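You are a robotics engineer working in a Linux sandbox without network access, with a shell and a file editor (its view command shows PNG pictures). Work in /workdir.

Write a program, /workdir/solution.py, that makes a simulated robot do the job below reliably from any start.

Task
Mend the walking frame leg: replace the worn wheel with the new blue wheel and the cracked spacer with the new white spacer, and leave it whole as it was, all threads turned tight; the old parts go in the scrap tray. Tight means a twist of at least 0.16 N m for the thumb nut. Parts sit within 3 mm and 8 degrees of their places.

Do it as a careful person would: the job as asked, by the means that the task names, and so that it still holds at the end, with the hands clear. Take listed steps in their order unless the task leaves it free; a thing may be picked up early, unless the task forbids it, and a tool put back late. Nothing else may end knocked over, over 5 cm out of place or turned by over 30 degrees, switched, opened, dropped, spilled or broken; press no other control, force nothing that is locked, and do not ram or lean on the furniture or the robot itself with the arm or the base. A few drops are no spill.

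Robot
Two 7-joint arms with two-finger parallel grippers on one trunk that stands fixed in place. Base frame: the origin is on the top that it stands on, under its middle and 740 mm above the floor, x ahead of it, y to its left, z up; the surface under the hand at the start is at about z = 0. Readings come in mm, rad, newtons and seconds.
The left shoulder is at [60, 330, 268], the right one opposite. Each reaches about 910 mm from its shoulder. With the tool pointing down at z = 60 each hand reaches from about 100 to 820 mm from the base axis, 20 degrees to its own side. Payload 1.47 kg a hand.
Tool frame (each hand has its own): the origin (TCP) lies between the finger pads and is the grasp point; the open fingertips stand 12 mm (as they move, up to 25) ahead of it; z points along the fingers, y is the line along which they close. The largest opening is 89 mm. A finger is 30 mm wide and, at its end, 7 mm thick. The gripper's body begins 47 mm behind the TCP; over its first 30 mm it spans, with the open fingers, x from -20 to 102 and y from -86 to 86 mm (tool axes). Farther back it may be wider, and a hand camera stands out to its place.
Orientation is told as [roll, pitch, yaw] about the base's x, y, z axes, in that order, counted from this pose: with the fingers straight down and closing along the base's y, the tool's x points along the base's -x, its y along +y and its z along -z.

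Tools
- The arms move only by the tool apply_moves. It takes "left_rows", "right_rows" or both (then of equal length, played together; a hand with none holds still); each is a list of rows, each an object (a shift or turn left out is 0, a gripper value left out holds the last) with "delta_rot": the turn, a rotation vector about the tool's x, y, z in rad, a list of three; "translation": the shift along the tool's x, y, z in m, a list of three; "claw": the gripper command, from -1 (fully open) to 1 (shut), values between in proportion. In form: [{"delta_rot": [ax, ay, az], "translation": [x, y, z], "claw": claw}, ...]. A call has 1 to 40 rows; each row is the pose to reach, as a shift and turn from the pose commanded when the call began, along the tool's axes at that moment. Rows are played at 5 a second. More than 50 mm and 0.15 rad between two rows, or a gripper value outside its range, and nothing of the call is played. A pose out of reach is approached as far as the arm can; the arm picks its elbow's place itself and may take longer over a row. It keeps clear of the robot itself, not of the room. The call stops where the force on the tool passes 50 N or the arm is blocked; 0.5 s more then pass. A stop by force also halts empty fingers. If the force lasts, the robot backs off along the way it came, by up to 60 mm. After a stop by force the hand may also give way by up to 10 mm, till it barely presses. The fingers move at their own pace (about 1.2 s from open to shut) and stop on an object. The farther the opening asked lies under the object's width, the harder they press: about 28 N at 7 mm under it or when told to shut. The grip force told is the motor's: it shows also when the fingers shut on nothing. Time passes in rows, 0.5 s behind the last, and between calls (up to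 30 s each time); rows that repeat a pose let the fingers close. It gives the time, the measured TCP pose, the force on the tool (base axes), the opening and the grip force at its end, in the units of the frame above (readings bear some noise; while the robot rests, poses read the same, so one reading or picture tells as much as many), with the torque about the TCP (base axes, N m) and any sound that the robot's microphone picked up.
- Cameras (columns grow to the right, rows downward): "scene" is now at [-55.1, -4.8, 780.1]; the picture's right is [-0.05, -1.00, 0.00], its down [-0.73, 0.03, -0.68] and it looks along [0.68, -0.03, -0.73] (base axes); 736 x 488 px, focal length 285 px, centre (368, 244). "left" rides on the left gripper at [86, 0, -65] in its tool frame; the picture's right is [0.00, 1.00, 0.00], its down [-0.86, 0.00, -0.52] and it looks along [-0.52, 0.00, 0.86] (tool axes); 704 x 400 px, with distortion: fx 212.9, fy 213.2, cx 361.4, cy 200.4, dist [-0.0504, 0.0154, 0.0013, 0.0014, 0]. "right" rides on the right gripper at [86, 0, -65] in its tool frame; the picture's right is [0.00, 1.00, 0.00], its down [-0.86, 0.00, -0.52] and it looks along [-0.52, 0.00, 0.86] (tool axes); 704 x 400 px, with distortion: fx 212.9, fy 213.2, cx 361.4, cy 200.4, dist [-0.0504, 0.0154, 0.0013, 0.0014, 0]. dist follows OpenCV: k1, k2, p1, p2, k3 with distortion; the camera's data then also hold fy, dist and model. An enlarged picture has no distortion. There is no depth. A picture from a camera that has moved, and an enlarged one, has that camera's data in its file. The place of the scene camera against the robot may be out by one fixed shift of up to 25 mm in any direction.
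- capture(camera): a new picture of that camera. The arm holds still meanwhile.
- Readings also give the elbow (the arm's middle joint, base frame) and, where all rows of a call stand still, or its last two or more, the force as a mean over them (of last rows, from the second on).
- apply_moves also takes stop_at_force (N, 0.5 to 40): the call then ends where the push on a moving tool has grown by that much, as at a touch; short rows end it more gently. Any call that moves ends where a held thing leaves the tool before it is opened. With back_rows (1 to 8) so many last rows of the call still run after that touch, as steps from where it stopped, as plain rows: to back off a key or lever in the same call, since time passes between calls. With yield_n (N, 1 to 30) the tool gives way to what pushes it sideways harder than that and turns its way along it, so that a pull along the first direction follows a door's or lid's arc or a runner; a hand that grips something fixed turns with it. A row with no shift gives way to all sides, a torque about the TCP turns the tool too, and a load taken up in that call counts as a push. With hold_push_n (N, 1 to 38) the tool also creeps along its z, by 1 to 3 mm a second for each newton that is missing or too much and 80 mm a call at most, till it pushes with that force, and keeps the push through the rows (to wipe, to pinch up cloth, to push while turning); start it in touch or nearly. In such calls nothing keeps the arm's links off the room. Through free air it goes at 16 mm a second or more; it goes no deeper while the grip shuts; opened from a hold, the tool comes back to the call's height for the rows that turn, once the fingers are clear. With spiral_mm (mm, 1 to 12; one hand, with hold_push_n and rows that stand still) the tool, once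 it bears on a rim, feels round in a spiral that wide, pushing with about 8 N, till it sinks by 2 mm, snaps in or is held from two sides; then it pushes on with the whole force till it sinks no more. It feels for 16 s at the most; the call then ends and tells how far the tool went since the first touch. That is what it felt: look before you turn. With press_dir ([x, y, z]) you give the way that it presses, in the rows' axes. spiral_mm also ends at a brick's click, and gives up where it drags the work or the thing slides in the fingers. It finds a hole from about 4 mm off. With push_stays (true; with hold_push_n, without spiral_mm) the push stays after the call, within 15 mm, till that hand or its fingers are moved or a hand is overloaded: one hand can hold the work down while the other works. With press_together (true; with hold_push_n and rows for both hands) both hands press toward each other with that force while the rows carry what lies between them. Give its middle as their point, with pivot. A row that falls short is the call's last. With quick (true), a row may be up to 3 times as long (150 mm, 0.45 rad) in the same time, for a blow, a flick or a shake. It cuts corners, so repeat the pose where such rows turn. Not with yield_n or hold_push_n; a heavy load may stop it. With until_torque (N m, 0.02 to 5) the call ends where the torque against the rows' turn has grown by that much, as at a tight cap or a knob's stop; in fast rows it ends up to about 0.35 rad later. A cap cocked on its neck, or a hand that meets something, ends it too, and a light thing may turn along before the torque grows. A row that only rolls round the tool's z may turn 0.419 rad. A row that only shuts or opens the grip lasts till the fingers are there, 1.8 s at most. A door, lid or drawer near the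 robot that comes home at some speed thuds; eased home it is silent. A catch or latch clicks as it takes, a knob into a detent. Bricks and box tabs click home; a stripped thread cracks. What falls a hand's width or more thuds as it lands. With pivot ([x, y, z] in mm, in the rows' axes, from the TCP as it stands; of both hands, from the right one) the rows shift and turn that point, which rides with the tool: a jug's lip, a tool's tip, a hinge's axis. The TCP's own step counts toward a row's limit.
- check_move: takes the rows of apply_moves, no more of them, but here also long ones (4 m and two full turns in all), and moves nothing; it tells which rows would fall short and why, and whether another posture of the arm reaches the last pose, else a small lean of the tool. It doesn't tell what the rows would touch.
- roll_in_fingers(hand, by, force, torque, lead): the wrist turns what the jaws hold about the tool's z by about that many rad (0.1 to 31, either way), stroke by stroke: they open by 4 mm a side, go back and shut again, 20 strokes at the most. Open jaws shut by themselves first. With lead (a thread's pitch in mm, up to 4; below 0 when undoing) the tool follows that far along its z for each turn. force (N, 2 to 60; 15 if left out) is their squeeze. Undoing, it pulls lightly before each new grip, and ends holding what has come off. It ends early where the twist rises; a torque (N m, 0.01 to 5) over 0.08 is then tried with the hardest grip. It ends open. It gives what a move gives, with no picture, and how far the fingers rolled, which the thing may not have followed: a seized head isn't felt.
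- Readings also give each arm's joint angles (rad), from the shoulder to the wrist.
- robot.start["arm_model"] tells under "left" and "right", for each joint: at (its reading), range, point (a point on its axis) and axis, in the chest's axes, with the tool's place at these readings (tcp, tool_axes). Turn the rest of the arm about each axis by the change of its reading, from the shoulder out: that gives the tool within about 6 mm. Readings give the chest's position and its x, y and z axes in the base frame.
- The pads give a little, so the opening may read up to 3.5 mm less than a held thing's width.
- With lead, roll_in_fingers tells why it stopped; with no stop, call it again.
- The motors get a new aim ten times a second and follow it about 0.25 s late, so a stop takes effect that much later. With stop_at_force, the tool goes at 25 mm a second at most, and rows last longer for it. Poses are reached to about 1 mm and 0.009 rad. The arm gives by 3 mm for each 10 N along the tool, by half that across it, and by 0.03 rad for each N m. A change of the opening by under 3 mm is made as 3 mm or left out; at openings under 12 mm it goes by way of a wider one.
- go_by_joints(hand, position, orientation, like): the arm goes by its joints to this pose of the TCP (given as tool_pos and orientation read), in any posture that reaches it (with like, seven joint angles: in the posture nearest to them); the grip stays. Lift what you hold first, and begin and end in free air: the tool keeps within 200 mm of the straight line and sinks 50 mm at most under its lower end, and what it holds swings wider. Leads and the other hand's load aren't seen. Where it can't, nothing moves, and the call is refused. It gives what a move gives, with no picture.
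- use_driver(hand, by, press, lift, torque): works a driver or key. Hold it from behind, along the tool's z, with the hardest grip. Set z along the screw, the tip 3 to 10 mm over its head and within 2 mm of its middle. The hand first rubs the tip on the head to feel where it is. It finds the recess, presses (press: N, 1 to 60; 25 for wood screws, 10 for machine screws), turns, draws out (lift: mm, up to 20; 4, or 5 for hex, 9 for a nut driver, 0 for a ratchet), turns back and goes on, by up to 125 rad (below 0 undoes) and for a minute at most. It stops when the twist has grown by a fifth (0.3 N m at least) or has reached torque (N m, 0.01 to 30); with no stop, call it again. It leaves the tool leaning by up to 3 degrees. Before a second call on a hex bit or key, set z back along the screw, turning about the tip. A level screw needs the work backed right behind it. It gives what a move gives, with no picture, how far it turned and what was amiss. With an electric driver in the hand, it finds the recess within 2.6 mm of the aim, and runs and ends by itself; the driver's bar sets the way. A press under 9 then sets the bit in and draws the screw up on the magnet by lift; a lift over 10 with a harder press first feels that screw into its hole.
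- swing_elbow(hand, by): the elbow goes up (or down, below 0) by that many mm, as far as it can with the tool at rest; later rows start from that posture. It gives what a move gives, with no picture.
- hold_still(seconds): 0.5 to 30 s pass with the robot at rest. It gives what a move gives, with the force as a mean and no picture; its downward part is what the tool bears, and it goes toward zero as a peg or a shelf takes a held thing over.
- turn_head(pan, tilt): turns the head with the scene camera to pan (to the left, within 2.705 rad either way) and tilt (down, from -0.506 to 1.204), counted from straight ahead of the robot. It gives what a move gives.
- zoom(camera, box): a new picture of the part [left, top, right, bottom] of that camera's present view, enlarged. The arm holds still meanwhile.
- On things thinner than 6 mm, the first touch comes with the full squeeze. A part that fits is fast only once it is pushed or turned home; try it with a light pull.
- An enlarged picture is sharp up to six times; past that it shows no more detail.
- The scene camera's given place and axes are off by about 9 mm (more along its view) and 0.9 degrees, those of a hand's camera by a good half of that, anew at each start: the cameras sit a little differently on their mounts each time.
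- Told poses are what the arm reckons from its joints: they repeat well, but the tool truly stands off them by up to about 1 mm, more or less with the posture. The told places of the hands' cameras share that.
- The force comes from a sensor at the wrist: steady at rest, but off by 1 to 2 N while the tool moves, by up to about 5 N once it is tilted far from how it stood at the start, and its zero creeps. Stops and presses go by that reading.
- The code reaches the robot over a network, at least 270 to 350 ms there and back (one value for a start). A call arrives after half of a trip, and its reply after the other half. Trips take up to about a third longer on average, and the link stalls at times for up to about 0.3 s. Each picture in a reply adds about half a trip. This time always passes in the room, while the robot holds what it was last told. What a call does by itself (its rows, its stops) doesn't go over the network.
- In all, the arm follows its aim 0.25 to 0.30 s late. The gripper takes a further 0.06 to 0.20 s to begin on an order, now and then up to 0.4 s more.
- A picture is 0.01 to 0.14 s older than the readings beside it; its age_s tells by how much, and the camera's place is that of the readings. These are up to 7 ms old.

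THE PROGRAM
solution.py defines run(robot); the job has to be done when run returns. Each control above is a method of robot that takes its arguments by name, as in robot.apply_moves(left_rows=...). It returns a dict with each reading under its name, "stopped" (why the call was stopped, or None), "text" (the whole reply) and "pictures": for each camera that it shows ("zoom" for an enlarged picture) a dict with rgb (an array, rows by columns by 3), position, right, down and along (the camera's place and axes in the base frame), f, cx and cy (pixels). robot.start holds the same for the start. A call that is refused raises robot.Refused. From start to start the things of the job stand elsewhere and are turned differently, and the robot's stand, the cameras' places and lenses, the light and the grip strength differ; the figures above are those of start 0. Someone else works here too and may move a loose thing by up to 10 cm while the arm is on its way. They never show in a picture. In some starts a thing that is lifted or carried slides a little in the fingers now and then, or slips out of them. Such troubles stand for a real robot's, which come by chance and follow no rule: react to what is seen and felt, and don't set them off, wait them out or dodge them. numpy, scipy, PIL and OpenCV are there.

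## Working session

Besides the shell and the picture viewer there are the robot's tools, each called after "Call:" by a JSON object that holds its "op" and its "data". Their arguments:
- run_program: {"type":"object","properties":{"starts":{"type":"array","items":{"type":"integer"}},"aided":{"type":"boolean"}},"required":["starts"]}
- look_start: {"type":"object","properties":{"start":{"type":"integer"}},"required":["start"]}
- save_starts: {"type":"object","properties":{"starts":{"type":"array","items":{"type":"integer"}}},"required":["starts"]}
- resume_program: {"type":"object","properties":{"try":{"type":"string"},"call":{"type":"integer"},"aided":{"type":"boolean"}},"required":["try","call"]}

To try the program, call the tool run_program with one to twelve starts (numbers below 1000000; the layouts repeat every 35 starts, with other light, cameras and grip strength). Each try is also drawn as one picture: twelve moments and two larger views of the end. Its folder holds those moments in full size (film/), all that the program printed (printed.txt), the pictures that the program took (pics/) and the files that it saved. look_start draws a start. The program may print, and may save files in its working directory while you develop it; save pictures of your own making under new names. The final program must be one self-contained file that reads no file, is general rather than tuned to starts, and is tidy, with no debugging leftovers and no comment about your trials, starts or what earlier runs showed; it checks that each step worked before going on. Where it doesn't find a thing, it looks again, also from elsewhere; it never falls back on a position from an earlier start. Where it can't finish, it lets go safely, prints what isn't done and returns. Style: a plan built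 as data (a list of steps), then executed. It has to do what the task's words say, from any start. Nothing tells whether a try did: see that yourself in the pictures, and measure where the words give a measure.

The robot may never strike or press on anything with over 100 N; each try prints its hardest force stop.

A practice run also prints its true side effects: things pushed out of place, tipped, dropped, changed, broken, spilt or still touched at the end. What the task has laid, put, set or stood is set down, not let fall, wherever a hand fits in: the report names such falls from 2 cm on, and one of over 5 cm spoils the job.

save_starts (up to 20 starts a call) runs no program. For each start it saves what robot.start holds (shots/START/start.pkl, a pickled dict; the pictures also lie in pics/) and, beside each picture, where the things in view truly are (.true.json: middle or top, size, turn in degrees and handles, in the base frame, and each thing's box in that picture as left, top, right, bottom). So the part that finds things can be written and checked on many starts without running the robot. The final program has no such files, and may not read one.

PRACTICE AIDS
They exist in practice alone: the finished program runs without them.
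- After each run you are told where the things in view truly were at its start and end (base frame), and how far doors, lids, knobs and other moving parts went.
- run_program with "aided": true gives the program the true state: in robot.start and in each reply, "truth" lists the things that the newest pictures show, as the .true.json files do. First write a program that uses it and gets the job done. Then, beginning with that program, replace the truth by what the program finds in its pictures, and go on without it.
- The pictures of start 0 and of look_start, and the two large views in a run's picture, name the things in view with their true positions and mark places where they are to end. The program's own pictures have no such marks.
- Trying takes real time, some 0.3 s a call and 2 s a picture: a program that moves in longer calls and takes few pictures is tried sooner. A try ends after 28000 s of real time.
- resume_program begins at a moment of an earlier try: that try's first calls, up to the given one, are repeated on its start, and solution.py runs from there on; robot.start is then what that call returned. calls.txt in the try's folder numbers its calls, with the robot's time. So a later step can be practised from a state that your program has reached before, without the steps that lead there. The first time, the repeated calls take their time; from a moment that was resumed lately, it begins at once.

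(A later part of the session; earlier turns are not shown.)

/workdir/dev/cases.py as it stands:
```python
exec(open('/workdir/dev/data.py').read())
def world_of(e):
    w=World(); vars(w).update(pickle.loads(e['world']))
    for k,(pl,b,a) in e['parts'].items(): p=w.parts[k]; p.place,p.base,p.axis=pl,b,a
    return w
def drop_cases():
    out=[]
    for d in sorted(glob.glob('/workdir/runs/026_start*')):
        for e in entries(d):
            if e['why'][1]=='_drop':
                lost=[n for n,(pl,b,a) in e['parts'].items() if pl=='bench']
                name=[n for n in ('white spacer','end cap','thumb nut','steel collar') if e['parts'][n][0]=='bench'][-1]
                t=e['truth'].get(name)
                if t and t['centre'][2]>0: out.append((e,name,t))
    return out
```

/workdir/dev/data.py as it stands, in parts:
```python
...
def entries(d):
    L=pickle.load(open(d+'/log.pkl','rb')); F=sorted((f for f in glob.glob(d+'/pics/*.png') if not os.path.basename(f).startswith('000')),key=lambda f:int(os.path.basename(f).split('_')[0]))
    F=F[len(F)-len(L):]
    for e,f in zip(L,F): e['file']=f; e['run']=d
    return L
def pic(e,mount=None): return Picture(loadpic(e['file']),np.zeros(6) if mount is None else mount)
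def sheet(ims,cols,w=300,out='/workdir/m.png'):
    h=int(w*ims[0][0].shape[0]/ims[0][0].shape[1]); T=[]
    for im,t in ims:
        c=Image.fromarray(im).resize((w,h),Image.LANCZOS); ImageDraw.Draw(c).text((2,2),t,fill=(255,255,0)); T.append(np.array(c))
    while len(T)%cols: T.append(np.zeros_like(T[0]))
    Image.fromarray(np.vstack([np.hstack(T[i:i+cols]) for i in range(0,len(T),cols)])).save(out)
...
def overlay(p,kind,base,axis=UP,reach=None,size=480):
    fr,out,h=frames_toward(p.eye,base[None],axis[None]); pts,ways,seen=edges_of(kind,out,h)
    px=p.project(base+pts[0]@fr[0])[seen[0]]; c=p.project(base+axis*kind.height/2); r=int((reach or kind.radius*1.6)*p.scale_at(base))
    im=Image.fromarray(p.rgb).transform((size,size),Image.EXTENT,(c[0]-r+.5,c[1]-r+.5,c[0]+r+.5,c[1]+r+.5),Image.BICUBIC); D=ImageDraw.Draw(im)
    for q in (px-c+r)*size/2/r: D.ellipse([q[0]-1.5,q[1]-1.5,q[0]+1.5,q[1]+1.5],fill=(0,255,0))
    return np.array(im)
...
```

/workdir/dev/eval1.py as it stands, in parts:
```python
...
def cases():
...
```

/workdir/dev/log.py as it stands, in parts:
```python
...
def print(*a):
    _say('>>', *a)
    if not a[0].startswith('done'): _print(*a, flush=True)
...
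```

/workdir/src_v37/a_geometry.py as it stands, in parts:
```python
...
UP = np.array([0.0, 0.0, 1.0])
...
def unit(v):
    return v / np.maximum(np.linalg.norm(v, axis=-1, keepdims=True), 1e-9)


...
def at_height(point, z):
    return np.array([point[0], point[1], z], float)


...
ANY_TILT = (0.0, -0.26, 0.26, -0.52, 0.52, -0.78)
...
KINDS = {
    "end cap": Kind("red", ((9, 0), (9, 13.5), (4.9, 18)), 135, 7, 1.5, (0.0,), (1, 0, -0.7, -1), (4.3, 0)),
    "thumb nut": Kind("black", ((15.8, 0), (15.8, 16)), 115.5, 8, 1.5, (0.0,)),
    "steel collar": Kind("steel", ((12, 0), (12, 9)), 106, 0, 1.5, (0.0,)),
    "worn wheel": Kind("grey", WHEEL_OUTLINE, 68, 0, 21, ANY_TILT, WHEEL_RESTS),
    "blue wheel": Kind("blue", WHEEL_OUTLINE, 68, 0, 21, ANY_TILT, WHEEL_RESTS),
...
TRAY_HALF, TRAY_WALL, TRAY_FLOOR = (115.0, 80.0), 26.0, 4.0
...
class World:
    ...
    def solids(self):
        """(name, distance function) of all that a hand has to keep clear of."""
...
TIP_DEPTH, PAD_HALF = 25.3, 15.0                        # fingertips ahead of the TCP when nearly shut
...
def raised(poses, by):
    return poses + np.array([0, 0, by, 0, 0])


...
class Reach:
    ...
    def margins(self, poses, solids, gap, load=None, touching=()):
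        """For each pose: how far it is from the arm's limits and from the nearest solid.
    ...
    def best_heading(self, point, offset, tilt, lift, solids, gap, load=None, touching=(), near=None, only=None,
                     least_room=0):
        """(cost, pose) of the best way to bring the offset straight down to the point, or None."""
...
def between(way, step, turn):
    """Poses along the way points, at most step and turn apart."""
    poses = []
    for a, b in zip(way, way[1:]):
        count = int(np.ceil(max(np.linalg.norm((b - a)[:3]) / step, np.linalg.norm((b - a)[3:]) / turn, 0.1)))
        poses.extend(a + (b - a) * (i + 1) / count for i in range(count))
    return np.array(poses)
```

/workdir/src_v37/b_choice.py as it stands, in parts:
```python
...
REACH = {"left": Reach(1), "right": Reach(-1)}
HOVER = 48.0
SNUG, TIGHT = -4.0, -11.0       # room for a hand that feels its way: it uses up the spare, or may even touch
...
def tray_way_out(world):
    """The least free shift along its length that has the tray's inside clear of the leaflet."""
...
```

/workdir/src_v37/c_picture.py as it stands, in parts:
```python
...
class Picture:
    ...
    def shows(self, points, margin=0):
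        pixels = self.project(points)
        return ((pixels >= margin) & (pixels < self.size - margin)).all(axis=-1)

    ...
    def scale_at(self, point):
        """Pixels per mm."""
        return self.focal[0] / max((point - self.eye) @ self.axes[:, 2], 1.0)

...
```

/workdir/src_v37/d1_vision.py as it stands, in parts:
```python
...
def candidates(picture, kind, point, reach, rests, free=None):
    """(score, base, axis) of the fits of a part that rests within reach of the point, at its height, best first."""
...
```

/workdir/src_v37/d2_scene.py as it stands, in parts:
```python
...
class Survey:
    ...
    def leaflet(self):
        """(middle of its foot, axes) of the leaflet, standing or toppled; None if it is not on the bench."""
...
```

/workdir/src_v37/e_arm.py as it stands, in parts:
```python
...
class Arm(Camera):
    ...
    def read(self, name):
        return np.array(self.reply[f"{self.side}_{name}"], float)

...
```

```bash
cd /workdir && grep -n ">>\|choose_\|DROPP\|is_another" runs/037_start11/log.txt | cut -c1-230 | head -90
```

```text
14:    >> done: look over the bench
22:    >> done: find the blue wheel
33:    >> done: find the white spacer
34:    >> done: see that the scrap tray is free
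35:        choose_transfer end cap right [538.1   -9.56 161.8    0.59   0.  ] -> [613.1   90.44  26.8    0.65   0.  ] bench cost 53
53:    >> done: pull off the end cap
54:        choose_transfer thumb nut left [538.1   -9.56 142.3   -0.62   0.  ] -> [638.1  190.44  26.8   -0.64   0.  ] bench cost 69
80:    >> done: unscrew the thumb nut
81:        choose_transfer steel collar left [539.38  -9.53 132.8   -0.62   0.  ] -> [688.1  115.44  26.8   -0.53   0.  ] bench cost 34
88:    DROPPING steel collar [650.73  84.2  179.59  -0.55   0.  ]
93:    >>   the steel collar slipped out of the fingers
133:        is_another steel collar False
136:        is_another steel collar False
138:        is_another steel collar False
141:        is_another steel collar False
144:        is_another steel collar False
145:        choose_rescue steel collar [511.81  18.2  100.58] [-0.4  -0.74  0.54] left [521.06  35.08 116.06   1.07   0.52] -> [593.64 283.86  28.     1.28   0.52] bench cost 356
157:        is_another steel collar False
160:        is_another steel collar False
163:        is_another steel collar False
165:        is_another steel collar False
166:    >>   the steel collar is not as it was
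167:        choose_rescue steel collar [541.38  30.01 103.02] [ 1.  -0.1  0. ] left [540.48  21.05 118.02  -1.67   0.  ] -> [564.37 306.53  27.    -1.43   0.  ] bench cost 314
171:        is_another steel collar False
173:        is_another steel collar False
174:    >>   the steel collar is not as it was
175:        choose_rescue steel collar [539.81 -45.72 101.62] [ 1.   -0.02  0.  ] left [540.04 -36.73 116.62  -1.6    0.  ] -> [561.82 324.34  27.    -1.43   0.  ] bench cost 324
178:        is_another steel collar False
180:        is_another steel collar True
187:        is_another steel collar False
189:        is_another steel collar False
191:        is_another steel collar False
192:    >>   the steel collar is not as it was
193:        choose_rescue steel collar [556.41 -36.04  89.57] [-0.84  0.    0.55] None
194:        choose_rescue steel collar [556.41 -36.04  89.57] [-0.84  0.    0.55] left [565.41 -36.04 112.57  -0.     0.  ] -> [590.69 274.05  35.5    1.28   0.  ] bench cost 334
198:        is_another steel collar False
201:        is_another steel collar False
204:        is_another steel collar False
206:        is_another steel collar False
209:        is_another steel collar False
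210:    >>   the steel collar is not as it was
211:        choose_rescue steel collar [546.73  16.71  90.81] [-0.8  -0.01  0.61] None
212:        choose_rescue steel collar [546.73  16.71  90.81] [-0.8  -0.01  0.61] None
213:    >>   no hand can bring the steel collar to the bench for now
214:    >> done: lift off the steel collar
217:        choose_transfer worn wheel right [539.38  -9.53 114.3    1.19   0.  ] -> [ 688.37 -201.97   50.3     1.2     0.  ] tray cost 82
232:    >> done: lift off the worn wheel
235:        choose_transfer cracked spacer right [541.67 -15.61  82.91  -1.21   0.52] -> [ 696.13 -299.15   34.91   -1.54    0.52] tray cost 77
249:    >> done: lift off the cracked spacer
250:        choose_rescue steel collar [546.73  16.71  90.81] [-0.8  -0.01  0.61] None
251:        choose_rescue steel collar [546.73  16.71  90.81] [-0.8  -0.01  0.61] None
252:    >>   no hand can bring the steel collar to the bench for now
253:    >> done: gather what has strayed
254:    >> done: gather the scrap
255:        choose_transfer white spacer left [734.04 212.17  30.91  -2.16   0.52] -> [537.8  -15.84  82.91  -1.82   0.52] axle cost 89
276:    >> done: fit the white spacer
277:        choose_transfer blue wheel left [495.29 145.48  49.31  -0.4    0.26] -> [539.62  -8.94 117.31   1.18   0.26] axle cost 31
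294:    >> done: fit the blue wheel
295:        choose_rescue steel collar [546.73  16.71  90.81] [-0.8  -0.01  0.61] None
296:        choose_rescue steel collar [546.73  16.71  90.81] [-0.8  -0.01  0.61] None
297:    >>   no hand can bring the steel collar to the axle
299:        choose_transfer blue wheel left [539.62  -8.94 116.24   1.18   0.26] -> [513.49 290.94  49.31   0.91   0.26] bench cost 69
311:    >> done: take the blue wheel off again
312:        choose_rescue steel collar [546.73  16.71  90.81] [-0.8  -0.01  0.61] None
313:        choose_rescue steel collar [546.73  16.71  90.81] [-0.8  -0.01  0.61] None
314:    >>   no hand can bring the steel collar to the bench for now
315:    >> done: gather what has strayed
316:    >> done: gather the scrap
317:    >> done: fit the white spacer
318:        choose_transfer blue wheel left [513.61 291.88  49.31  -0.08   0.26] -> [539.62  -8.94 117.31   1.18   0.26] axle cost 30
336:    >> done: fit the blue wheel
337:        choose_rescue steel collar [546.73  16.71  90.81] [-0.8  -0.01  0.61] None
338:        choose_rescue steel collar [546.73  16.71  90.81] [-0.8  -0.01  0.61] None
339:    >>   no hand can bring the steel collar to the axle
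341:        choose_transfer blue wheel left [539.62  -8.94 115.87   1.18   0.26] -> [513.49 290.94  49.31   0.91   0.26] bench cost 69
353:    >> done: take the blue wheel off again
354:        choose_rescue steel collar [546.73  16.71  90.81] [-0.8  -0.01  0.61] None
355:        choose_rescue steel collar [546.73  16.71  90.81] [-0.8  -0.01  0.61] None
356:    >>   no hand can bring the steel collar to the bench for now
357:    >> done: gather what has strayed
358:    >> done: gather the scrap
359:    >> done: fit the white spacer
360:        choose_transfer blue wheel left [514.49 292.03  49.31  -0.08   0.26] -> [539.62  -8.94 117.31   1.18   0.26] axle cost 30
377:    >> done: fit the blue wheel
378:        choose_rescue steel collar [546.73  16.71  90.81] [-0.8  -0.01  0.61] None
379:        choose_rescue steel collar [546.73  16.71  90.81] [-0.8  -0.01  0.61] None
380:    >>   no hand can bring the steel collar to the axle
424:        is_another steel collar False
426:        is_another steel collar False
428:        is_another steel collar False
```

```bash
cd /workdir && grep -n ">>\|choose_\|DROPP\|heard" runs/037_start24/log.txt | cut -c1-230 | head -60
```

```text
15:    >> done: look over the bench
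33:    >> done: find the blue wheel
36:    >> done: find the white spacer
37:    >> done: see that the scrap tray is free
38:        choose_transfer end cap left [590.44  39.43 161.8   -0.5    0.  ] -> [615.44 164.43  26.8    0.91   0.  ] bench cost 25
47:    #48 t80 l strain<pull_off [590.7  38.9 170.5  -0.5  -0. ] F [-0.1  0.4  1.7] Mz 0.0 gap 17.7 q237 [0.52 0.24 0.08] el 22 heard: pop
57:    >> done: pull off the end cap
58:        choose_transfer thumb nut left [590.44  39.43 142.3   -0.5    0.  ] -> [515.44 314.43  26.8   -0.63   0.  ] bench cost 62
74:    >> done: unscrew the thumb nut
75:        choose_transfer steel collar left [590.44  39.43 132.8   -0.5    0.  ] -> [665.44 389.43  26.8   -0.5    0.  ] bench cost 43
89:    >> done: lift off the steel collar
92:        choose_transfer worn wheel right [590.44  39.43 114.3    0.61   0.  ] -> [ 701.18 -284.01   50.3     0.67    0.  ] tray cost 70
109:    DROPPING worn wheel [ 701.14 -284.04  229.64    0.67    0.  ]
110:    #108 t414 r open_to<_dropping_go [ 700.8  -284.2   230.7     0.67    0.  ] F [-0.1  0.4  0.1] Mz 0.01 gap 43.2 q237 [ 0.63  0.02 -0.59] el 2 heard: thud
114:    >>   the worn wheel slipped out of the fingers
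124:    >> done: lift off the worn wheel
127:        choose_transfer cracked spacer right [592.84  33.39  82.91  -1.19   0.52] -> [ 699.4  -389.04   34.91   -2.08    0.52] tray cost 69
140:    >> done: lift off the cracked spacer
141:    >> done: gather what has strayed
142:    >> done: gather the scrap
143:        choose_transfer white spacer right [700.79 -16.78  30.91  -1.54   0.52] -> [591.6   33.04  82.91  -1.39   0.52] axle cost 73
151:    DROPPING white spacer [633.92  12.73 218.8   -1.45   0.52]
152:    #140 t500 r open_to<_dropping_go [633.2   12.5  218.8   -1.45   0.52] F [-0.1  0.7 -1.9] Mz 0.01 gap 38.1 q237 [0.59 0.04 1.62] el 4 heard: thud
153:    #141 t501 r _dropping_go<travel [633.2   12.5  218.7   -1.45   0.52] F [-0.1  0.6 -1.9] Mz 0.01 gap 38.1 q237 [0.59 0.04 1.62] el 4 heard: thud, thud
156:    >>   the white spacer slipped out of the fingers
306:    >>   the white spacer is nowhere to be seen
453:    >>   the white spacer is nowhere to be seen
613:    >>   the white spacer is nowhere to be seen
753:    >>   the white spacer is nowhere to be seen
901:    >>   the white spacer is nowhere to be seen
1050:    >>   the white spacer is nowhere to be seen
1167:        choose_transfer white spacer left [667.45 395.71  22.9    1.5    0.52] -> [592.18  45.69  82.91   1.3    0.52] axle cost 66
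1174:    >>   the fingers met something over the white spacer
1179:    >> not done: fit the white spacer; fit the blue wheel; refit the steel collar; screw the thumb nut on tight; press the end cap on; leave the worn wheel in the scrap tray; leave the cracked spacer in the scrap tray; leave 
1180:    >> real s 2931
```

```bash
cd /workdir && sed -n 88,215p runs/037_start11/log.txt | grep -v "follow\|go<" | cut -c1-250; cat dev/data.py
```

```text
    DROPPING steel collar [650.73  84.2  179.59  -0.55   0.  ]
    #89 t351 l open_to<_dropping_go [650.5   84.6  179.9   -0.55  -0.  ] F [-0.1  0.  -0.3] Mz 0.01 gap 37.6 q237 [ 0.63  0.12 -0.11] el 11 heard: thud
    #91 t354 l open_to<_dropping_go [650.5   84.6  179.8   -0.55  -0.  ] F [-0.3  0.  -0.2] Mz 0.01 gap 0.0 q237 [ 0.63  0.12 -0.11] el 11
    >>   the steel collar slipped out of the fingers
    #93 t358 l open_to<recover [688.   114.8   74.8   -0.53  -0.  ] F [-0.1  0.1 -0.1] Mz 0.0 gap 46.4 q237 [ 0.84  0.1  -0.16] el 11
    #94 t360 l rise<rise_clear [688.6  115.   104.9   -0.53  -0.  ] F [-0.1  0.2 -0.3] Mz 0.0 gap 46.4 q237 [ 0.8   0.1  -0.16] el 10
        find_on_axle #96 steel collar 0.07 [537.68  -9.74 118.06] None
        find_part #97 steel collar [688. 115.   0.] 135 [(0.36, [619.2, 83.9, 12.0], 0), (0.29, [625.3, 85.2, 4.5], 1)] ('true', [619.0, 83.0, 11.0], 'tilt', 90)
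        find_part #98 steel collar [539. -10.  87.] 62.5 [(0.41, [529.8, 31.7, 101.0], 0), (0.37, [540.7, 33.2, 101.0], 0)] None
        find_part #99 steel collar [495. 146.  19.] 62.5 [(0.26, [531.7, 137.7, 33.0], 0), (0.24, [471.0, 130.3, 22.5], 1)] ('true', [619.0, 83.0, 11.0], 'tilt', 90)
        find_part #100 steel collar [546. -89.  13.] 117.0 [(0.24, [597.2, -141.5, 25.0], 0), (0.18, [592.4, -143.2, 25.0], 0)] ('true', [619.0, 83.0, 11.0], 'tilt', 90)
        find_part #101 steel collar [779. 230.   0.] 135 [(0.22, [820.9, 328.1, 12.0], 0), (0.2, [896.2, 343.6, 12.0], 0)] ('true', [619.0, 83.0, 11.0], 'tilt', 90)
        find_part #102 steel collar [779. -10.   0.] 135 [(0.24, [824.0, 13.5, 12.0], 0), (0.23, [884.0, -121.9, 12.0], 0)] ('true', [619.0, 83.0, 11.0], 'tilt', 90)
        find_part #103 steel collar [539. 230.   0.] 135 [(0.21, [564.0, 152.8, 12.0], 0), (0.18, [560.8, 145.1, 12.0], 0)] ('true', [619.0, 83.0, 11.0], 'tilt', 90)
        find_part #104 steel collar [539. -10.   0.] 135 [(0.36, [619.0, 83.8, 12.0], 0), (0.27, [625.5, 85.3, 4.5], 1)] ('true', [619.0, 83.0, 11.0], 'tilt', 90)
        find_part #105 steel collar [ 779. -250.    0.] 135 [(0.25, [889.0, -333.0, 12.0], 0), (0.23, [876.8, -313.4, 12.0], 0)] None
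        find_part #106 steel collar [ 539. -250.    0.] 135 [(0.41, [547.3, -318.0, 12.0], 0), (0.36, [551.2, -317.1, 12.0], 0)] None
        find_part #107 steel collar [299. 230.   0.] 135 [(0.2, [207.5, 157.7, 12.0], 0), (0.18, [354.1, 157.9, 12.0], 0)] ('true', [619.0, 83.0, 11.0], 'tilt', 90)
        find_part #108 steel collar [299. -10.   0.] 135 [(0.24, [361.7, -99.8, 12.0], 0), (0.22, [364.0, -140.0, 12.0], 0)] ('true', [619.0, 83.0, 11.0], 'tilt', 90)
        find_part #109 steel collar [ 299. -250.    0.] 135 [(0.26, [361.8, -136.5, 12.0], 0), (0.23, [361.8, -142.4, 12.0], 0)] None
        find_part #110 steel collar [ 779. -490.    0.] 135 [(0.22, [907.2, -362.4, 12.0], 0), (0.2, [902.8, -354.3, 12.0], 0)] None
        find_part #111 steel collar [ 539. -490.    0.] 135 [(0.11, [624.2, -373.6, 12.0], 0), (0.11, [642.8, -400.0, 12.0], 0)] None
        find_part #112 steel collar [ 299. -490.    0.] 135 [(0.23, [273.1, -492.3, 12.0], 0), (0.22, [356.7, -564.1, 12.0], 0)] None
    #114 t397 l unfold<park [250.9  560.4  400.4    0.88  -0.  ] F [-0.3  0.3 -0.1] Mz 0.01 gap 88.7 q237 [-0.56 -0.02  0.02] el 4
    #115 t399 r unfold<call_out [ 550.7  -316.    369.5     0.03    0.01] F [-0.1 -0.4 -0.3] Mz 0.0 gap 39.5 q237 [0.06 0.12 0.01] el 2
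        find_part #117 steel collar [ 547. -318.    0.] 20 [(0.08, [552.4, -304.2, 12.0], 0), (0.08, [557.3, -301.4, 12.0], 0)] None
        find_part #118 steel collar [ 547. -318.    0.] 80 [(0.26, [503.2, -252.2, 12.0], 0), (0.26, [502.7, -252.1, 12.0], 0)] None
        find_part #120 steel collar [ 547. -318.    0.] 20 [(0.09, [556.4, -298.9, 12.0], 0), (0.08, [545.4, -305.7, 12.0], 0)] None
        find_part #121 steel collar [ 547. -318.    0.] 80 [(0.32, [527.9, -283.0, 12.0], 0), (0.28, [525.7, -282.6, 12.0], 0)] None
        find_part #124 steel collar [ 547. -318.    0.] 20 [(0.1, [559.2, -295.9, 12.0], 0), (0.07, [555.3, -296.7, 12.0], 0)] None
        find_part #125 steel collar [ 547. -318.    0.] 80 [(0.16, [525.9, -240.7, 4.5], 1), (0.16, [525.9, -240.8, 4.5], 1)] None
        find_part #127 steel collar [530.  32.  89.] 20 [(0.34, [520.8, 44.5, 101.0], 0), (0.32, [525.6, 22.2, 90.5], 1)] None
        find_part #128 steel collar [530.  32.  89.] 80 [(0.38, [515.6, 108.1, 90.5], 1), (0.34, [522.6, 45.1, 101.0], 0)] ('true', [619.0, 83.0, 11.0], 'tilt', 90)
        find_part #130 steel collar [530.  32.  89.] 20 [(0.36, [538.9, 31.1, 90.5], 1), (0.32, [537.7, 29.7, 101.0], 0)] ('true', [619.0, 83.0, 11.0], 'tilt', 90)
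        find_part #131 steel collar [530.  32.  89.] 80 [(0.37, [512.6, 11.7, 90.5], 1), (0.31, [537.7, 29.6, 101.0], 0)] ('true', [619.0, 83.0, 11.0], 'tilt', 90)
        is_another steel collar False
        find_part #132 steel collar [511.  20.  89.] 20 [(0.3, [522.0, 30.6, 101.0], 0), (0.28, [512.8, 10.9, 90.5], 1)] None
        find_part #133 steel collar [511.  20.  89.] 80 [(0.35, [512.1, 11.6, 90.5], 1), (0.31, [511.2, -22.1, 90.5], 1)] ('true', [619.0, 83.0, 11.0], 'tilt', 90)
        is_another steel collar False
        find_part #134 steel collar [510.  24.  95.] 20 [(0.32, [511.6, 10.3, 90.5], 1), (0.28, [510.9, 10.9, 90.5], 1)] ('true', [619.0, 83.0, 11.0], 'tilt', 90)
        is_another steel collar False
        find_part #135 steel collar [512.  18.  87.] 20 [(0.31, [511.8, 11.1, 90.5], 1), (0.28, [522.4, 32.2, 101.0], 0)] None
        find_part #136 steel collar [512.  18.  87.] 80 [(0.37, [533.1, 23.7, 90.5], 1), (0.35, [537.9, 29.7, 101.0], 0)] ('true', [619.0, 83.0, 11.0], 'tilt', 90)
        is_another steel collar False
        find_part #137 steel collar [533.  23.  77.] 20 [(0.29, [523.0, 31.2, 101.0], 0), (0.23, [532.3, 23.5, 90.5], 1)] ('true', [619.0, 83.0, 11.0], 'tilt', 90)
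        find_part #138 steel collar [533.  23.  77.] 80 [(0.33, [513.1, 11.2, 90.5], 1), (0.29, [510.4, -23.3, 90.5], 1)] ('true', [619.0, 83.0, 11.0], 'tilt', 90)
        is_another steel collar False
        choose_rescue steel collar [511.81  18.2  100.58] [-0.4  -0.74  0.54] left [521.06  35.08 116.06   1.07   0.52] -> [593.64 283.86  28.     1.28   0.52] bench cost 356
    #140 t465 r unfold<park [ 250.6  -560.    399.8    -0.87   -0.  ] F [-0.2 -0.2  0.1] Mz 0.01 gap 88.7 q237 [-0.57 -0.02  0.01] el 5
    #141 t468 l unfold<call_out [465.4  55.5 370.3  -0.6  -0. ] F [ 0.  -0.1 -0.3] Mz 0.01 gap 88.7 q237 [0.05 0.18 0.  ] el 1
        find_part #143 steel collar [512.  18.  88.] 20 [(0.31, [499.9, 1.7, 87.8], 1), (0.29, [515.9, 3.5, 87.8], 1)] None
        find_part #144 steel collar [512.  18.  88.] 80 [(0.43, [448.8, -61.4, 90.5], 1), (0.41, [452.8, -56.4, 90.5], 1)] None
        find_part #146 steel collar [512.  18.  88.] 20 [(0.23, [501.8, 3.3, 90.5], 1), (0.22, [528.4, 16.6, 90.5], 1)] None
        find_part #147 steel collar [512.  18.  88.] 80 [(0.35, [443.4, -51.8, 101.0], 0), (0.32, [571.1, -26.6, 101.0], 0)] ('true', [619.0, 83.0, 11.0], 'tilt', 90)
        find_part #149 steel collar [512.  18.  88.] 20 [(0.38, [501.5, 32.9, 101.0], 0), (0.33, [507.4, 0.9, 90.5], 1)] None
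        is_another steel collar False
        find_part #150 steel collar [497.  27.  79.] 20 [(0.34, [501.4, 32.9, 101.0], 0), (0.31, [512.8, 12.1, 90.5], 1)] None
        find_part #151 steel collar [497.  27.  79.] 80 [(0.43, [507.5, 1.2, 90.5], 1), (0.36, [501.4, 33.1, 101.0], 0)] None
        is_another steel collar False
        find_part #152 steel collar [507.   1.  77.] 20 [(0.3, [512.3, 12.5, 90.5], 1), (0.29, [507.6, 0.6, 90.5], 1)] None
        find_part #153 steel collar [507.   1.  77.] 80 [(0.45, [541.8, 29.1, 101.0], 0), (0.44, [543.8, 29.2, 101.0], 0)] None
        is_another steel collar False
        find_part #154 steel collar [542.  30.  91.] 20 [(0.41, [541.1, 29.2, 101.0], 0), (0.31, [549.2, 29.2, 101.0], 0)] None
        is_another steel collar False
    >>   the steel collar is not as it was
        choose_rescue steel collar [541.38  30.01 103.02] [ 1.  -0.1  0. ] left [540.48  21.05 118.02  -1.67   0.  ] -> [564.37 306.53  27.    -1.43   0.  ] bench cost 314
        find_part #156 steel collar [541.  30.  91.] 20 [(0.31, [524.1, 14.7, 90.5], 1), (0.27, [523.4, 28.8, 90.5], 1)] ('true', [619.0, 83.0, 11.0], 'tilt', 90)
        find_part #157 steel collar [541.  30.  91.] 80 [(0.54, [539.8, -45.6, 101.0], 0), (0.37, [596.4, 83.6, 101.0], 0)] ('true', [619.0, 83.0, 11.0], 'tilt', 90)
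        is_another steel collar False
        find_part #158 steel collar [540. -45.  88.] 20 [(0.56, [539.8, -45.7, 101.0], 0), (0.29, [532.5, -45.2, 101.0], 0)] None
        is_another steel collar False
    >>   the steel collar is not as it was
        choose_rescue steel collar [539.81 -45.72 101.62] [ 1.   -0.02  0.  ] left [540.04 -36.73 116.62  -1.6    0.  ] -> [561.82 324.34  27.    -1.43   0.  ] bench cost 324
        find_part #160 steel collar [540. -46.  90.] 20 [(0.39, [537.1, -48.3, 101.0], 0), (0.37, [536.2, -52.6, 101.0], 0)] ('true', [619.0, 83.0, 11.0], 'tilt', 90)
        is_another steel collar False
        find_part #161 steel collar [537. -52.  95.] 20 [(0.44, [537.2, -48.1, 101.0], 0), (0.4, [541.3, -52.1, 101.0], 0)] ('true', [619.0, 83.0, 11.0], 'tilt', 90)
        is_another steel collar True
        find_part #162 steel collar [537. -52.  95.] 80 [(0.55, [542.7, -128.8, 101.0], 0), (0.52, [535.3, -128.8, 101.0], 0)] ('true', [619.0, 83.0, 11.0], 'tilt', 90)
        find_part #164 steel collar [537. -52.  95.] 20 [(0.32, [553.3, -41.2, 90.5], 1), (0.31, [538.3, -43.2, 90.5], 1)] None
        find_part #165 steel collar [537. -52.  95.] 80 [(0.47, [560.2, -123.2, 101.0], 0), (0.45, [556.9, -123.6, 90.5], 1)] ('true', [619.0, 83.0, 11.0], 'tilt', 90)
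        find_part #167 steel collar [537. -52.  95.] 20 [(0.38, [557.3, -35.7, 90.5], 1), (0.32, [538.6, -39.0, 90.5], 1)] None
        is_another steel collar False
        find_part #168 steel collar [554. -37.  72.] 20 [(0.4, [557.0, -35.8, 90.5], 1), (0.34, [538.7, -41.7, 90.5], 1)] None
        is_another steel collar False
        find_part #169 steel collar [556. -36.  75.] 20 [(0.38, [556.9, -35.6, 90.5], 1), (0.37, [538.5, -39.6, 90.5], 1)] None
        is_another steel collar False
    >>   the steel collar is not as it was
        choose_rescue steel collar [556.41 -36.04  89.57] [-0.84  0.    0.55] None
        choose_rescue steel collar [556.41 -36.04  89.57] [-0.84  0.    0.55] left [565.41 -36.04 112.57  -0.     0.  ] -> [590.69 274.05  35.5    1.28   0.  ] bench cost 334
        find_part #171 steel collar [556. -36.  77.] 20 [(0.26, [538.4, -39.3, 87.8], 1), (0.25, [541.3, -36.8, 101.0], 0)] None
        find_part #172 steel collar [556. -36.  77.] 80 [(0.42, [547.0, 18.5, 90.5], 1), (0.33, [509.9, -18.8, 87.8], 1)] ('true', [619.0, 83.0, 11.0], 'tilt', 90)
        is_another steel collar False
        find_part #173 steel collar [555.  14.  88.] 20 [(0.35, [546.6, 20.6, 90.5], 1), (0.33, [570.3, 4.3, 90.5], 1)] None
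        find_part #174 steel collar [555.  14.  88.] 80 [(0.41, [546.6, 18.4, 90.5], 1), (0.36, [579.0, -12.2, 90.5], 1)] ('true', [619.0, 83.0, 11.0], 'tilt', 90)
        is_another steel collar False
        find_part #175 steel collar [544.  20.  75.] 20 [(0.34, [546.6, 20.3, 90.5], 1), (0.29, [558.3, 19.8, 90.5], 1)] None
        find_part #176 steel collar [544.  20.  75.] 80 [(0.39, [546.8, 18.3, 90.5], 1), (0.39, [555.5, -37.2, 90.5], 1)] ('true', [619.0, 83.0, 11.0], 'tilt', 90)
        is_another steel collar False
        find_part #177 steel collar [552.  15.  85.] 20 [(0.33, [546.3, 16.7, 90.5], 1), (0.29, [569.1, 7.2, 90.5], 1)] None
        is_another steel collar False
        find_part #178 steel collar [556.  14.  90.] 20 [(0.37, [546.8, 16.4, 90.5], 1), (0.33, [570.2, 3.6, 90.5], 1)] None
        find_part #179 steel collar [556.  14.  90.] 80 [(0.43, [546.8, 16.9, 90.5], 1), (0.36, [546.5, 20.3, 90.5], 1)] ('true', [619.0, 83.0, 11.0], 'tilt', 90)
        is_another steel collar False
    >>   the steel collar is not as it was
        choose_rescue steel collar [546.73  16.71  90.81] [-0.8  -0.01  0.61] None
        choose_rescue steel collar [546.73  16.71  90.81] [-0.8  -0.01  0.61] None
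    >>   no hand can bring the steel collar to the bench for now
    >> done: lift off the steel collar
import glob,json,pickle,os,numpy as np
from PIL import Image, ImageDraw
exec(''.join(open(f).read() for f in sorted(glob.glob('/workdir/src/*.py'))))
np.set_printoptions(precision=2,suppress=True,linewidth=170)
def loadpic(f):
    p=json.load(open(f.replace('.png','.json'))); p={k:(np.array(v) if isinstance(v,list) else v) for k,v in p.items()}
    p['rgb']=np.array(Image.open(f).convert('RGB')); return p
def entries(d):
    L=pickle.load(open(d+'/log.pkl','rb')); F=sorted((f for f in glob.glob(d+'/pics/*.png') if not os.path.basename(f).startswith('000')),key=lambda f:int(os.path.basename(f).split('_')[0]))
    F=F[len(F)-len(L):]
    for e,f in zip(L,F): e['file']=f; e['run']=d
    return L
def pic(e,mount=None): return Picture(loadpic(e['file']),np.zeros(6) if mount is None else mount)
def sheet(ims,cols,w=300,out='/workdir/m.png'):
    h=int(w*ims[0][0].shape[0]/ims[0][0].shape[1]); T=[]
    for im,t in ims:
        c=Image.fromarray(im).resize((w,h),Image.LANCZOS); ImageDraw.Draw(c).text((2,2),t,fill=(255,255,0)); T.append(np.array(c))
    while len(T)%cols: T.append(np.zeros_like(T[0]))
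    Image.fromarray(np.vstack([np.hstack(T[i:i+cols]) for i in range(0,len(T),cols)])).save(out)
RUNS=sorted(glob.glob('/workdir/runs/02[01]_start*'))
def overlay(p,kind,base,axis=UP,reach=None,size=480):
    fr,out,h=frames_toward(p.eye,base[None],axis[None]); pts,ways,seen=edges_of(kind,out,h)
    px=p.project(base+pts[0]@fr[0])[seen[0]]; c=p.project(base+axis*kind.height/2); r=int((reach or kind.radius*1.6)*p.scale_at(base))
    im=Image.fromarray(p.rgb).transform((size,size),Image.EXTENT,(c[0]-r+.5,c[1]-r+.5,c[0]+r+.5,c[1]+r+.5),Image.BICUBIC); D=ImageDraw.Draw(im)
    for q in (px-c+r)*size/2/r: D.ellipse([q[0]-1.5,q[1]-1.5,q[0]+1.5,q[1]+1.5],fill=(0,255,0))
    return np.array(im)
SURVEY=sorted((d for d in glob.glob('/workdir/runs/02[234]_start*') if not d.endswith('start6')),key=lambda d:int(d.split('start')[1]))
def alltruth(L):
    T={}
    for e in L: T.update(e['truth'])
    return T
```

```bash
cd /workdir; ls -ld --time-style=full-iso src_v37 runs/03[3-7]_start*/film.png | awk '{print $7, $9}' | sed 's/\.[0-9]* / /' | tail -32
```

```text
00:00:00 runs/035_start16/film.png
00:00:00 runs/035_start2/film.png
00:00:00 runs/035_start3/film.png
00:00:00 runs/035_start4/film.png
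00:00:00 runs/035_start44/film.png
00:00:00 runs/035_start7/film.png
00:00:00 runs/035_start9/film.png
00:00:00 runs/036_start1/film.png
00:00:00 runs/036_start19/film.png
00:00:00 runs/036_start2/film.png
00:00:00 runs/036_start23/film.png
00:00:00 runs/036_start25/film.png
00:00:00 runs/036_start27/film.png
00:00:00 runs/036_start29/film.png
00:00:00 runs/036_start44/film.png
00:00:00 runs/036_start5/film.png
00:00:00 runs/036_start7/film.png
00:00:00 runs/036_start79/film.png
00:00:00 runs/036_start9/film.png
00:00:00 runs/037_start11/film.png
00:00:00 runs/037_start13/film.png
00:00:00 runs/037_start19/film.png
00:00:00 runs/037_start2/film.png
00:00:00 runs/037_start23/film.png
00:00:00 runs/037_start24/film.png
00:00:00 runs/037_start29/film.png
00:00:00 runs/037_start44/film.png
00:00:00 runs/037_start5/film.png
00:00:00 runs/037_start79/film.png
00:00:00 runs/037_start8/film.png
00:00:00 runs/037_start9/film.png
06:22:08 src_v37
```

```bash
cd /workdir && cat > /tmp/t9.py <<'E'
exec(open('/workdir/dev/cases.py').read())
for d in ['037_start9','037_start79','037_start44','036_start44','036_start79']:
    L=[e for e in entries('/workdir/runs/'+d) if 'look_at_tray' in e['why']]
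    e=L[2] if len(L)>2 and d in('037_start9','037_start79') else L[1]
    w=world_of(e); shift=tray_way_out(w); out=unit(shift); middle=w.tray[0]; by=np.linalg.norm(shift)
    print(d,'tray',w.tray,'shift',shift,'leaf',w.leaflet[0])
    start = middle + out * (TRAY_HALF[0] - 32) + UP * (TRAY_FLOOR + 7)
    sh=out*(by+16); solids=w.solids(); staying=[s for s in solids if s[0]!='tray']
    for (side, reach), tilt in itertools.product(REACH.items(), ANY_TILT):
        tip = np.array([PAD_HALF * np.sign(tilt), 0, TIP_DEPTH])
        f=reach.best_heading(start, tip, tilt, HOVER, solids, 0, least_room=SNUG)
        f2=reach.best_heading(start, tip, tilt, HOVER, solids, 0, least_room=-40)
        if f:
            end=f[1]+[*sh,0,0]; l,r=reach.margins(between([f[1], end, raised(end, HOVER)], 12, 1), staying, 0); print('  ',side,tilt,f[1],l.min().round(1),r.min().round(1))
        elif f2: print('  ',side,tilt,'only',f2[1],{n:reach.margins(f2[1][None],[(n,s)],0)[1][0].round(1) for n,s in solids if n=='leaflet'}, reach.margins(f2[1][None],[s for s in solids if s[0]=='tray'],0)[1])
E
python3 /tmp/t9.py
```

```text
037_start9 tray (array([ 759.02, -143.33,    0.  ]), np.float64(1.634375)) shift [ -8.9  139.72   0.  ] leaf [ 722.92 -434.12   96.38]
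   left -0.52 [754.19 -60.54  40.41  -0.11  -0.52] -9.8 5.7
   left 0.52 [754.04 -60.83  40.41   2.29   0.52] 8.8 -7.2
   right -0.26 [761.62 -59.14  39.31   0.17  -0.26] -41.4 37.7
   right 0.26 [761.19 -63.39  39.31   2.77   0.26] -59.7 -28.0
   right -0.52 [754.15 -60.68  40.41  -0.43  -0.52] -31.5 9.9
   right 0.52 [754.06 -60.8   40.41   2.37   0.52] -70.0 -13.3
037_start79 tray (array([ 762.37, -143.63,    0.  ]), np.float64(1.65)) shift [-11.08 139.56   0.  ] leaf [ 732.1  -427.08   96.38]
   left -0.52 [756.25 -60.94  40.41  -0.11  -0.52] -9.8 5.7
   left 0.52 [756.1  -61.23  40.41   2.29   0.52] 8.7 -6.1
   right -0.26 [763.68 -59.54  39.31   0.17  -0.26] -40.9 31.8
   right 0.26 [763.25 -63.8   39.31   2.77   0.26] -59.1 -27.5
   right -0.52 [756.21 -61.08  40.41  -0.43  -0.52] -31.0 10.1
   right 0.52 [756.12 -61.2   40.41   2.37   0.52] -69.5 -12.3
037_start44 tray (array([ 761.29, -148.25,    0.  ]), np.float64(1.621875)) shift [ -8.17 159.79   0.  ] leaf [ 725.87 -427.01   96.38]
   left -0.52 [757.49 -65.41  40.41  -0.12  -0.52] -11.2 5.1
   left 0.52 [757.34 -65.69  40.41   2.28   0.52] 10.1 -3.5
   right -0.26 [764.94 -64.06  39.31   0.16  -0.26] -53.6 27.3
   right 0.26 [764.48 -68.31  39.31   2.76   0.26] -72.3 -23.3
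   right -0.52 [757.45 -65.54  40.41  -0.44  -0.52] -45.2 13.1
   right 0.52 [757.37 -65.67  40.41   2.36   0.52] -84.1 -9.5
036_start44 tray (array([ 760.93, -147.08,    0.  ]), np.float64(1.65)) shift [-12.66 159.5    0.  ] leaf [ 724.81 -427.35   96.38]
   left -0.52 [754.8  -64.4   40.41  -0.12  -0.52] -12.7 5.0
   left 0.52 [754.65 -64.68  40.41   2.28   0.52] 8.6 -7.9
   right -0.26 [762.24 -63.03  39.31   0.17  -0.26] -47.6 28.8
   right 0.26 [761.79 -67.28  39.31   2.77   0.26] -66.4 -29.6
   right -0.52 [754.76 -64.53  40.41  -0.43  -0.52] -39.6 8.7
   right 0.52 [754.68 -64.66  40.41   2.37   0.52] -78.5 -14.0
036_start79 tray (array([ 761.86, -142.68,    0.  ]), np.float64(1.65)) shift [-11.08 139.56   0.  ] leaf [ 731.99 -427.14   96.38]
   left -0.52 [755.74 -59.99  40.41  -0.11  -0.52] -10.0 5.8
   left 0.52 [755.59 -60.28  40.41   2.29   0.52] 8.5 -6.6
   right -0.26 [763.17 -58.59  39.31   0.17  -0.26] -40.9 32.6
   right 0.26 [762.75 -62.84  39.31   2.77   0.26] -59.2 -28.0
   right -0.52 [755.7  -60.13  40.41  -0.43  -0.52] -31.1 9.8
   right 0.52 [755.62 -60.26  40.41   2.37   0.52] -69.6 -12.7
```

```bash
cd /workdir && cat > /tmp/sc.py <<'E'
import re,glob,ast,numpy as np,collections
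T=collections.defaultdict(list); P=collections.defaultdict(list)
for f in glob.glob('/workdir/runs/03[5-7]_start*/log.txt'):
    for l in open(f):
        m=re.match(r"\s+find_part #\d+ (\w+ \w+) \[(.*?)\] (20) (\[.*\]) \('true', (\[.*?\]), 'tilt', (\d+)\)",l)
        if not m: continue
        fits=ast.literal_eval(m[4]); t=np.array(ast.literal_eval(m[5]))
        if not fits: continue
        s,c,u=fits[0]; d=np.linalg.norm((np.array(c)-t)[:2]); key=(m[1],'up' if int(m[6])<10 else 'ly','hi' if c[2]>28 else 'lo')
        if d<6: T[key].append(s)
        elif d>25: P[(m[1],key[2])].append(s)
for k in sorted(T): print('true',k,len(T[k]),np.percentile(T[k],[0,5,25,50]).round(2))
for k in sorted(P): print('phantom',k,len(P[k]),np.percentile(P[k],[50,90,100]).round(2))
E
python3 /tmp/sc.py; grep -n "shove\|slide_tray" runs/036_start44/log.txt runs/037_start44/log.txt | cut -c1-190 | head -12
```

```text
true ('blue wheel', 'ly', 'hi') 2 [0.48 0.48 0.49 0.5 ]
true ('blue wheel', 'up', 'lo') 50 [0.32 0.38 0.55 0.59]
true ('cracked spacer', 'ly', 'lo') 40 [0.45 0.51 0.54 0.59]
true ('cracked spacer', 'up', 'lo') 47 [0.56 0.6  0.63 0.65]
true ('end cap', 'ly', 'lo') 47 [0.36 0.53 0.6  0.64]
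true ('end cap', 'up', 'lo') 81 [0.44 0.59 0.63 0.65]
true ('steel collar', 'ly', 'lo') 43 [0.18 0.23 0.34 0.36]
true ('steel collar', 'up', 'hi') 3 [0.58 0.58 0.58 0.59]
true ('steel collar', 'up', 'lo') 69 [0.43 0.48 0.54 0.57]
true ('thumb nut', 'ly', 'lo') 6 [0.58 0.58 0.59 0.6 ]
true ('thumb nut', 'up', 'lo') 62 [0.4  0.49 0.58 0.6 ]
true ('white spacer', 'ly', 'lo') 12 [0.49 0.52 0.56 0.58]
true ('white spacer', 'up', 'lo') 66 [0.48 0.51 0.55 0.57]
true ('worn wheel', 'ly', 'hi') 3 [0.45 0.45 0.46 0.46]
true ('worn wheel', 'up', 'hi') 3 [0.28 0.3  0.4  0.52]
true ('worn wheel', 'up', 'lo') 36 [0.52 0.55 0.61 0.62]
phantom ('steel collar', 'hi') 283 [0.29 0.38 0.47]
phantom ('steel collar', 'lo') 43 [0.24 0.28 0.32]
phantom ('thumb nut', 'hi') 15 [0.3  0.32 0.33]
phantom ('white spacer', 'lo') 51 [0.3  0.44 0.48]
runs/036_start44/log.txt:50:    #53 t84 l slide_tray<uncover_tray [753.1  -64.8   40.     2.29   0.52] F [ 0.1 -0.3  0.4] Mz 0.0 gap 0.0 q237 [1.13 0.09 2.57] el 9
runs/036_start44/log.txt:51:    #54 t93 l slide_tray<uncover_tray [740.2  106.9   39.9    2.28   0.52] F [ 0.2 -0.5  0.1] Mz 0.0 gap 0.0 q237 [0.86 0.26 2.21] el 40
runs/036_start44/log.txt:52:    #55 t95 l rise<slide_tray [740.4  106.7   89.3    2.28   0.52] F [ 0.  -0.5  0. ] Mz 0.0 gap 0.0 q237 [0.76 0.24 2.24] el 33
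runs/037_start44/log.txt:50:    #53 t85 l feel_to<shove [757.5  -65.1   40.8    2.28   0.52] F [ 0.2 -0.3  0.2] Mz 0.0 gap 0.0 q237 [ 1.15 -0.    2.51] el 0
runs/037_start44/log.txt:51:    #54 t94 l shove<slide_tray [748.7   93.9   40.5    2.29   0.52] F [ 0.8 -1.5  0.9] Mz -0.01 gap 0.0 q237 [0.88 0.13 2.15] el 18
runs/037_start44/log.txt:52:    #55 t96 l shove<slide_tray [748.6  104.4   40.     2.28   0.52] F [ 0.4 -0.8  0.2] Mz 0.0 gap 0.0 q237 [0.87 0.13 2.12] el 19
runs/037_start44/log.txt:53:    #56 t99 l rise<shove [748.7  104.2   88.9    2.28   0.52] F [-0.1 -0.4 -0.3] Mz 0.01 gap 0.0 q237 [0.78 0.13 2.18] el 17
runs/037_start44/log.txt:291:    #263 t921 l feel_to<shove [751.5  149.1   40.4    0.55  -0.52] F [-0.4  0.2  0.3] Mz -0.05 gap 0.0 q237 [ 0.89 -0.01  1.41] el 1
runs/037_start44/log.txt:292:    #264 t930 l shove<slide_tray [757.5   14.1   41.1    0.54  -0.52] F [-0.6 -0.1  0.3] Mz -0.04 gap 0.0 q237 [1.18 0.02 1.39] el 1
runs/037_start44/log.txt:293:    #265 t933 l rise<shove [757.4   13.9   88.7    0.54  -0.52] F [-0.6  0.1  0.2] Mz -0.06 gap 0.0 q237 [1.1  0.03 1.35] el 2
```

```bash
cd /workdir && cat > /tmp/lc.py <<'E'
exec(open('/workdir/dev/cases.py').read())
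import collections
C=[]
for d in sorted(glob.glob('/workdir/runs/0[23]*_start*')):
    if not os.path.exists(d+'/log.pkl') or int(d.split('/')[-1][:3])<28: continue
    try: L=entries(d)
    except Exception as x: continue
    k=0
    for e in L:
        t=e['truth'].get('steel collar')
        if t and t['tilt']>60 and t['tilt']<120 and e.get('part')=='steel collar' and 'watch' in e['why'] and t['centre'][2]>0:
            p=pic(e,e['mount']); c=np.array(t['centre'])
            if p.shows(c,40) and p.scale_at(c)>3: C.append((e,t)); k+=1
    if k: print(d[-12:],k,end='; ')
pickle.dump(C,open('/tmp/lc.pkl','wb')); print(len(C))
ims=[];seen=collections.Counter()
for e,t in C:
    key=(e['run'],tuple(np.round(np.array(t['centre'])/5)),tuple(np.round(e['position']/20)))
    if seen[key] or seen[e['run']]>=3: continue
    seen[key]+=1; seen[e['run']]+=1
    p=pic(e,e['mount']); c=np.array(t['centre']); k=KINDS['steel collar']
    f=candidates(p,k,at_height(c,c[2]-11.5 if c[2]>14 else 0),8,[0])
    if f: ims.append((overlay(p,k,f[0][1],f[0][2],size=240),'%s %.2f'%(e['run'][-11:],f[0][0])))
sheet(ims[:30],6,240); print(len(ims))
E
python3 /tmp/lc.py
```

```text
s/036_start9 32; s/037_start5 8; s/037_start8 9; 49
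6
```

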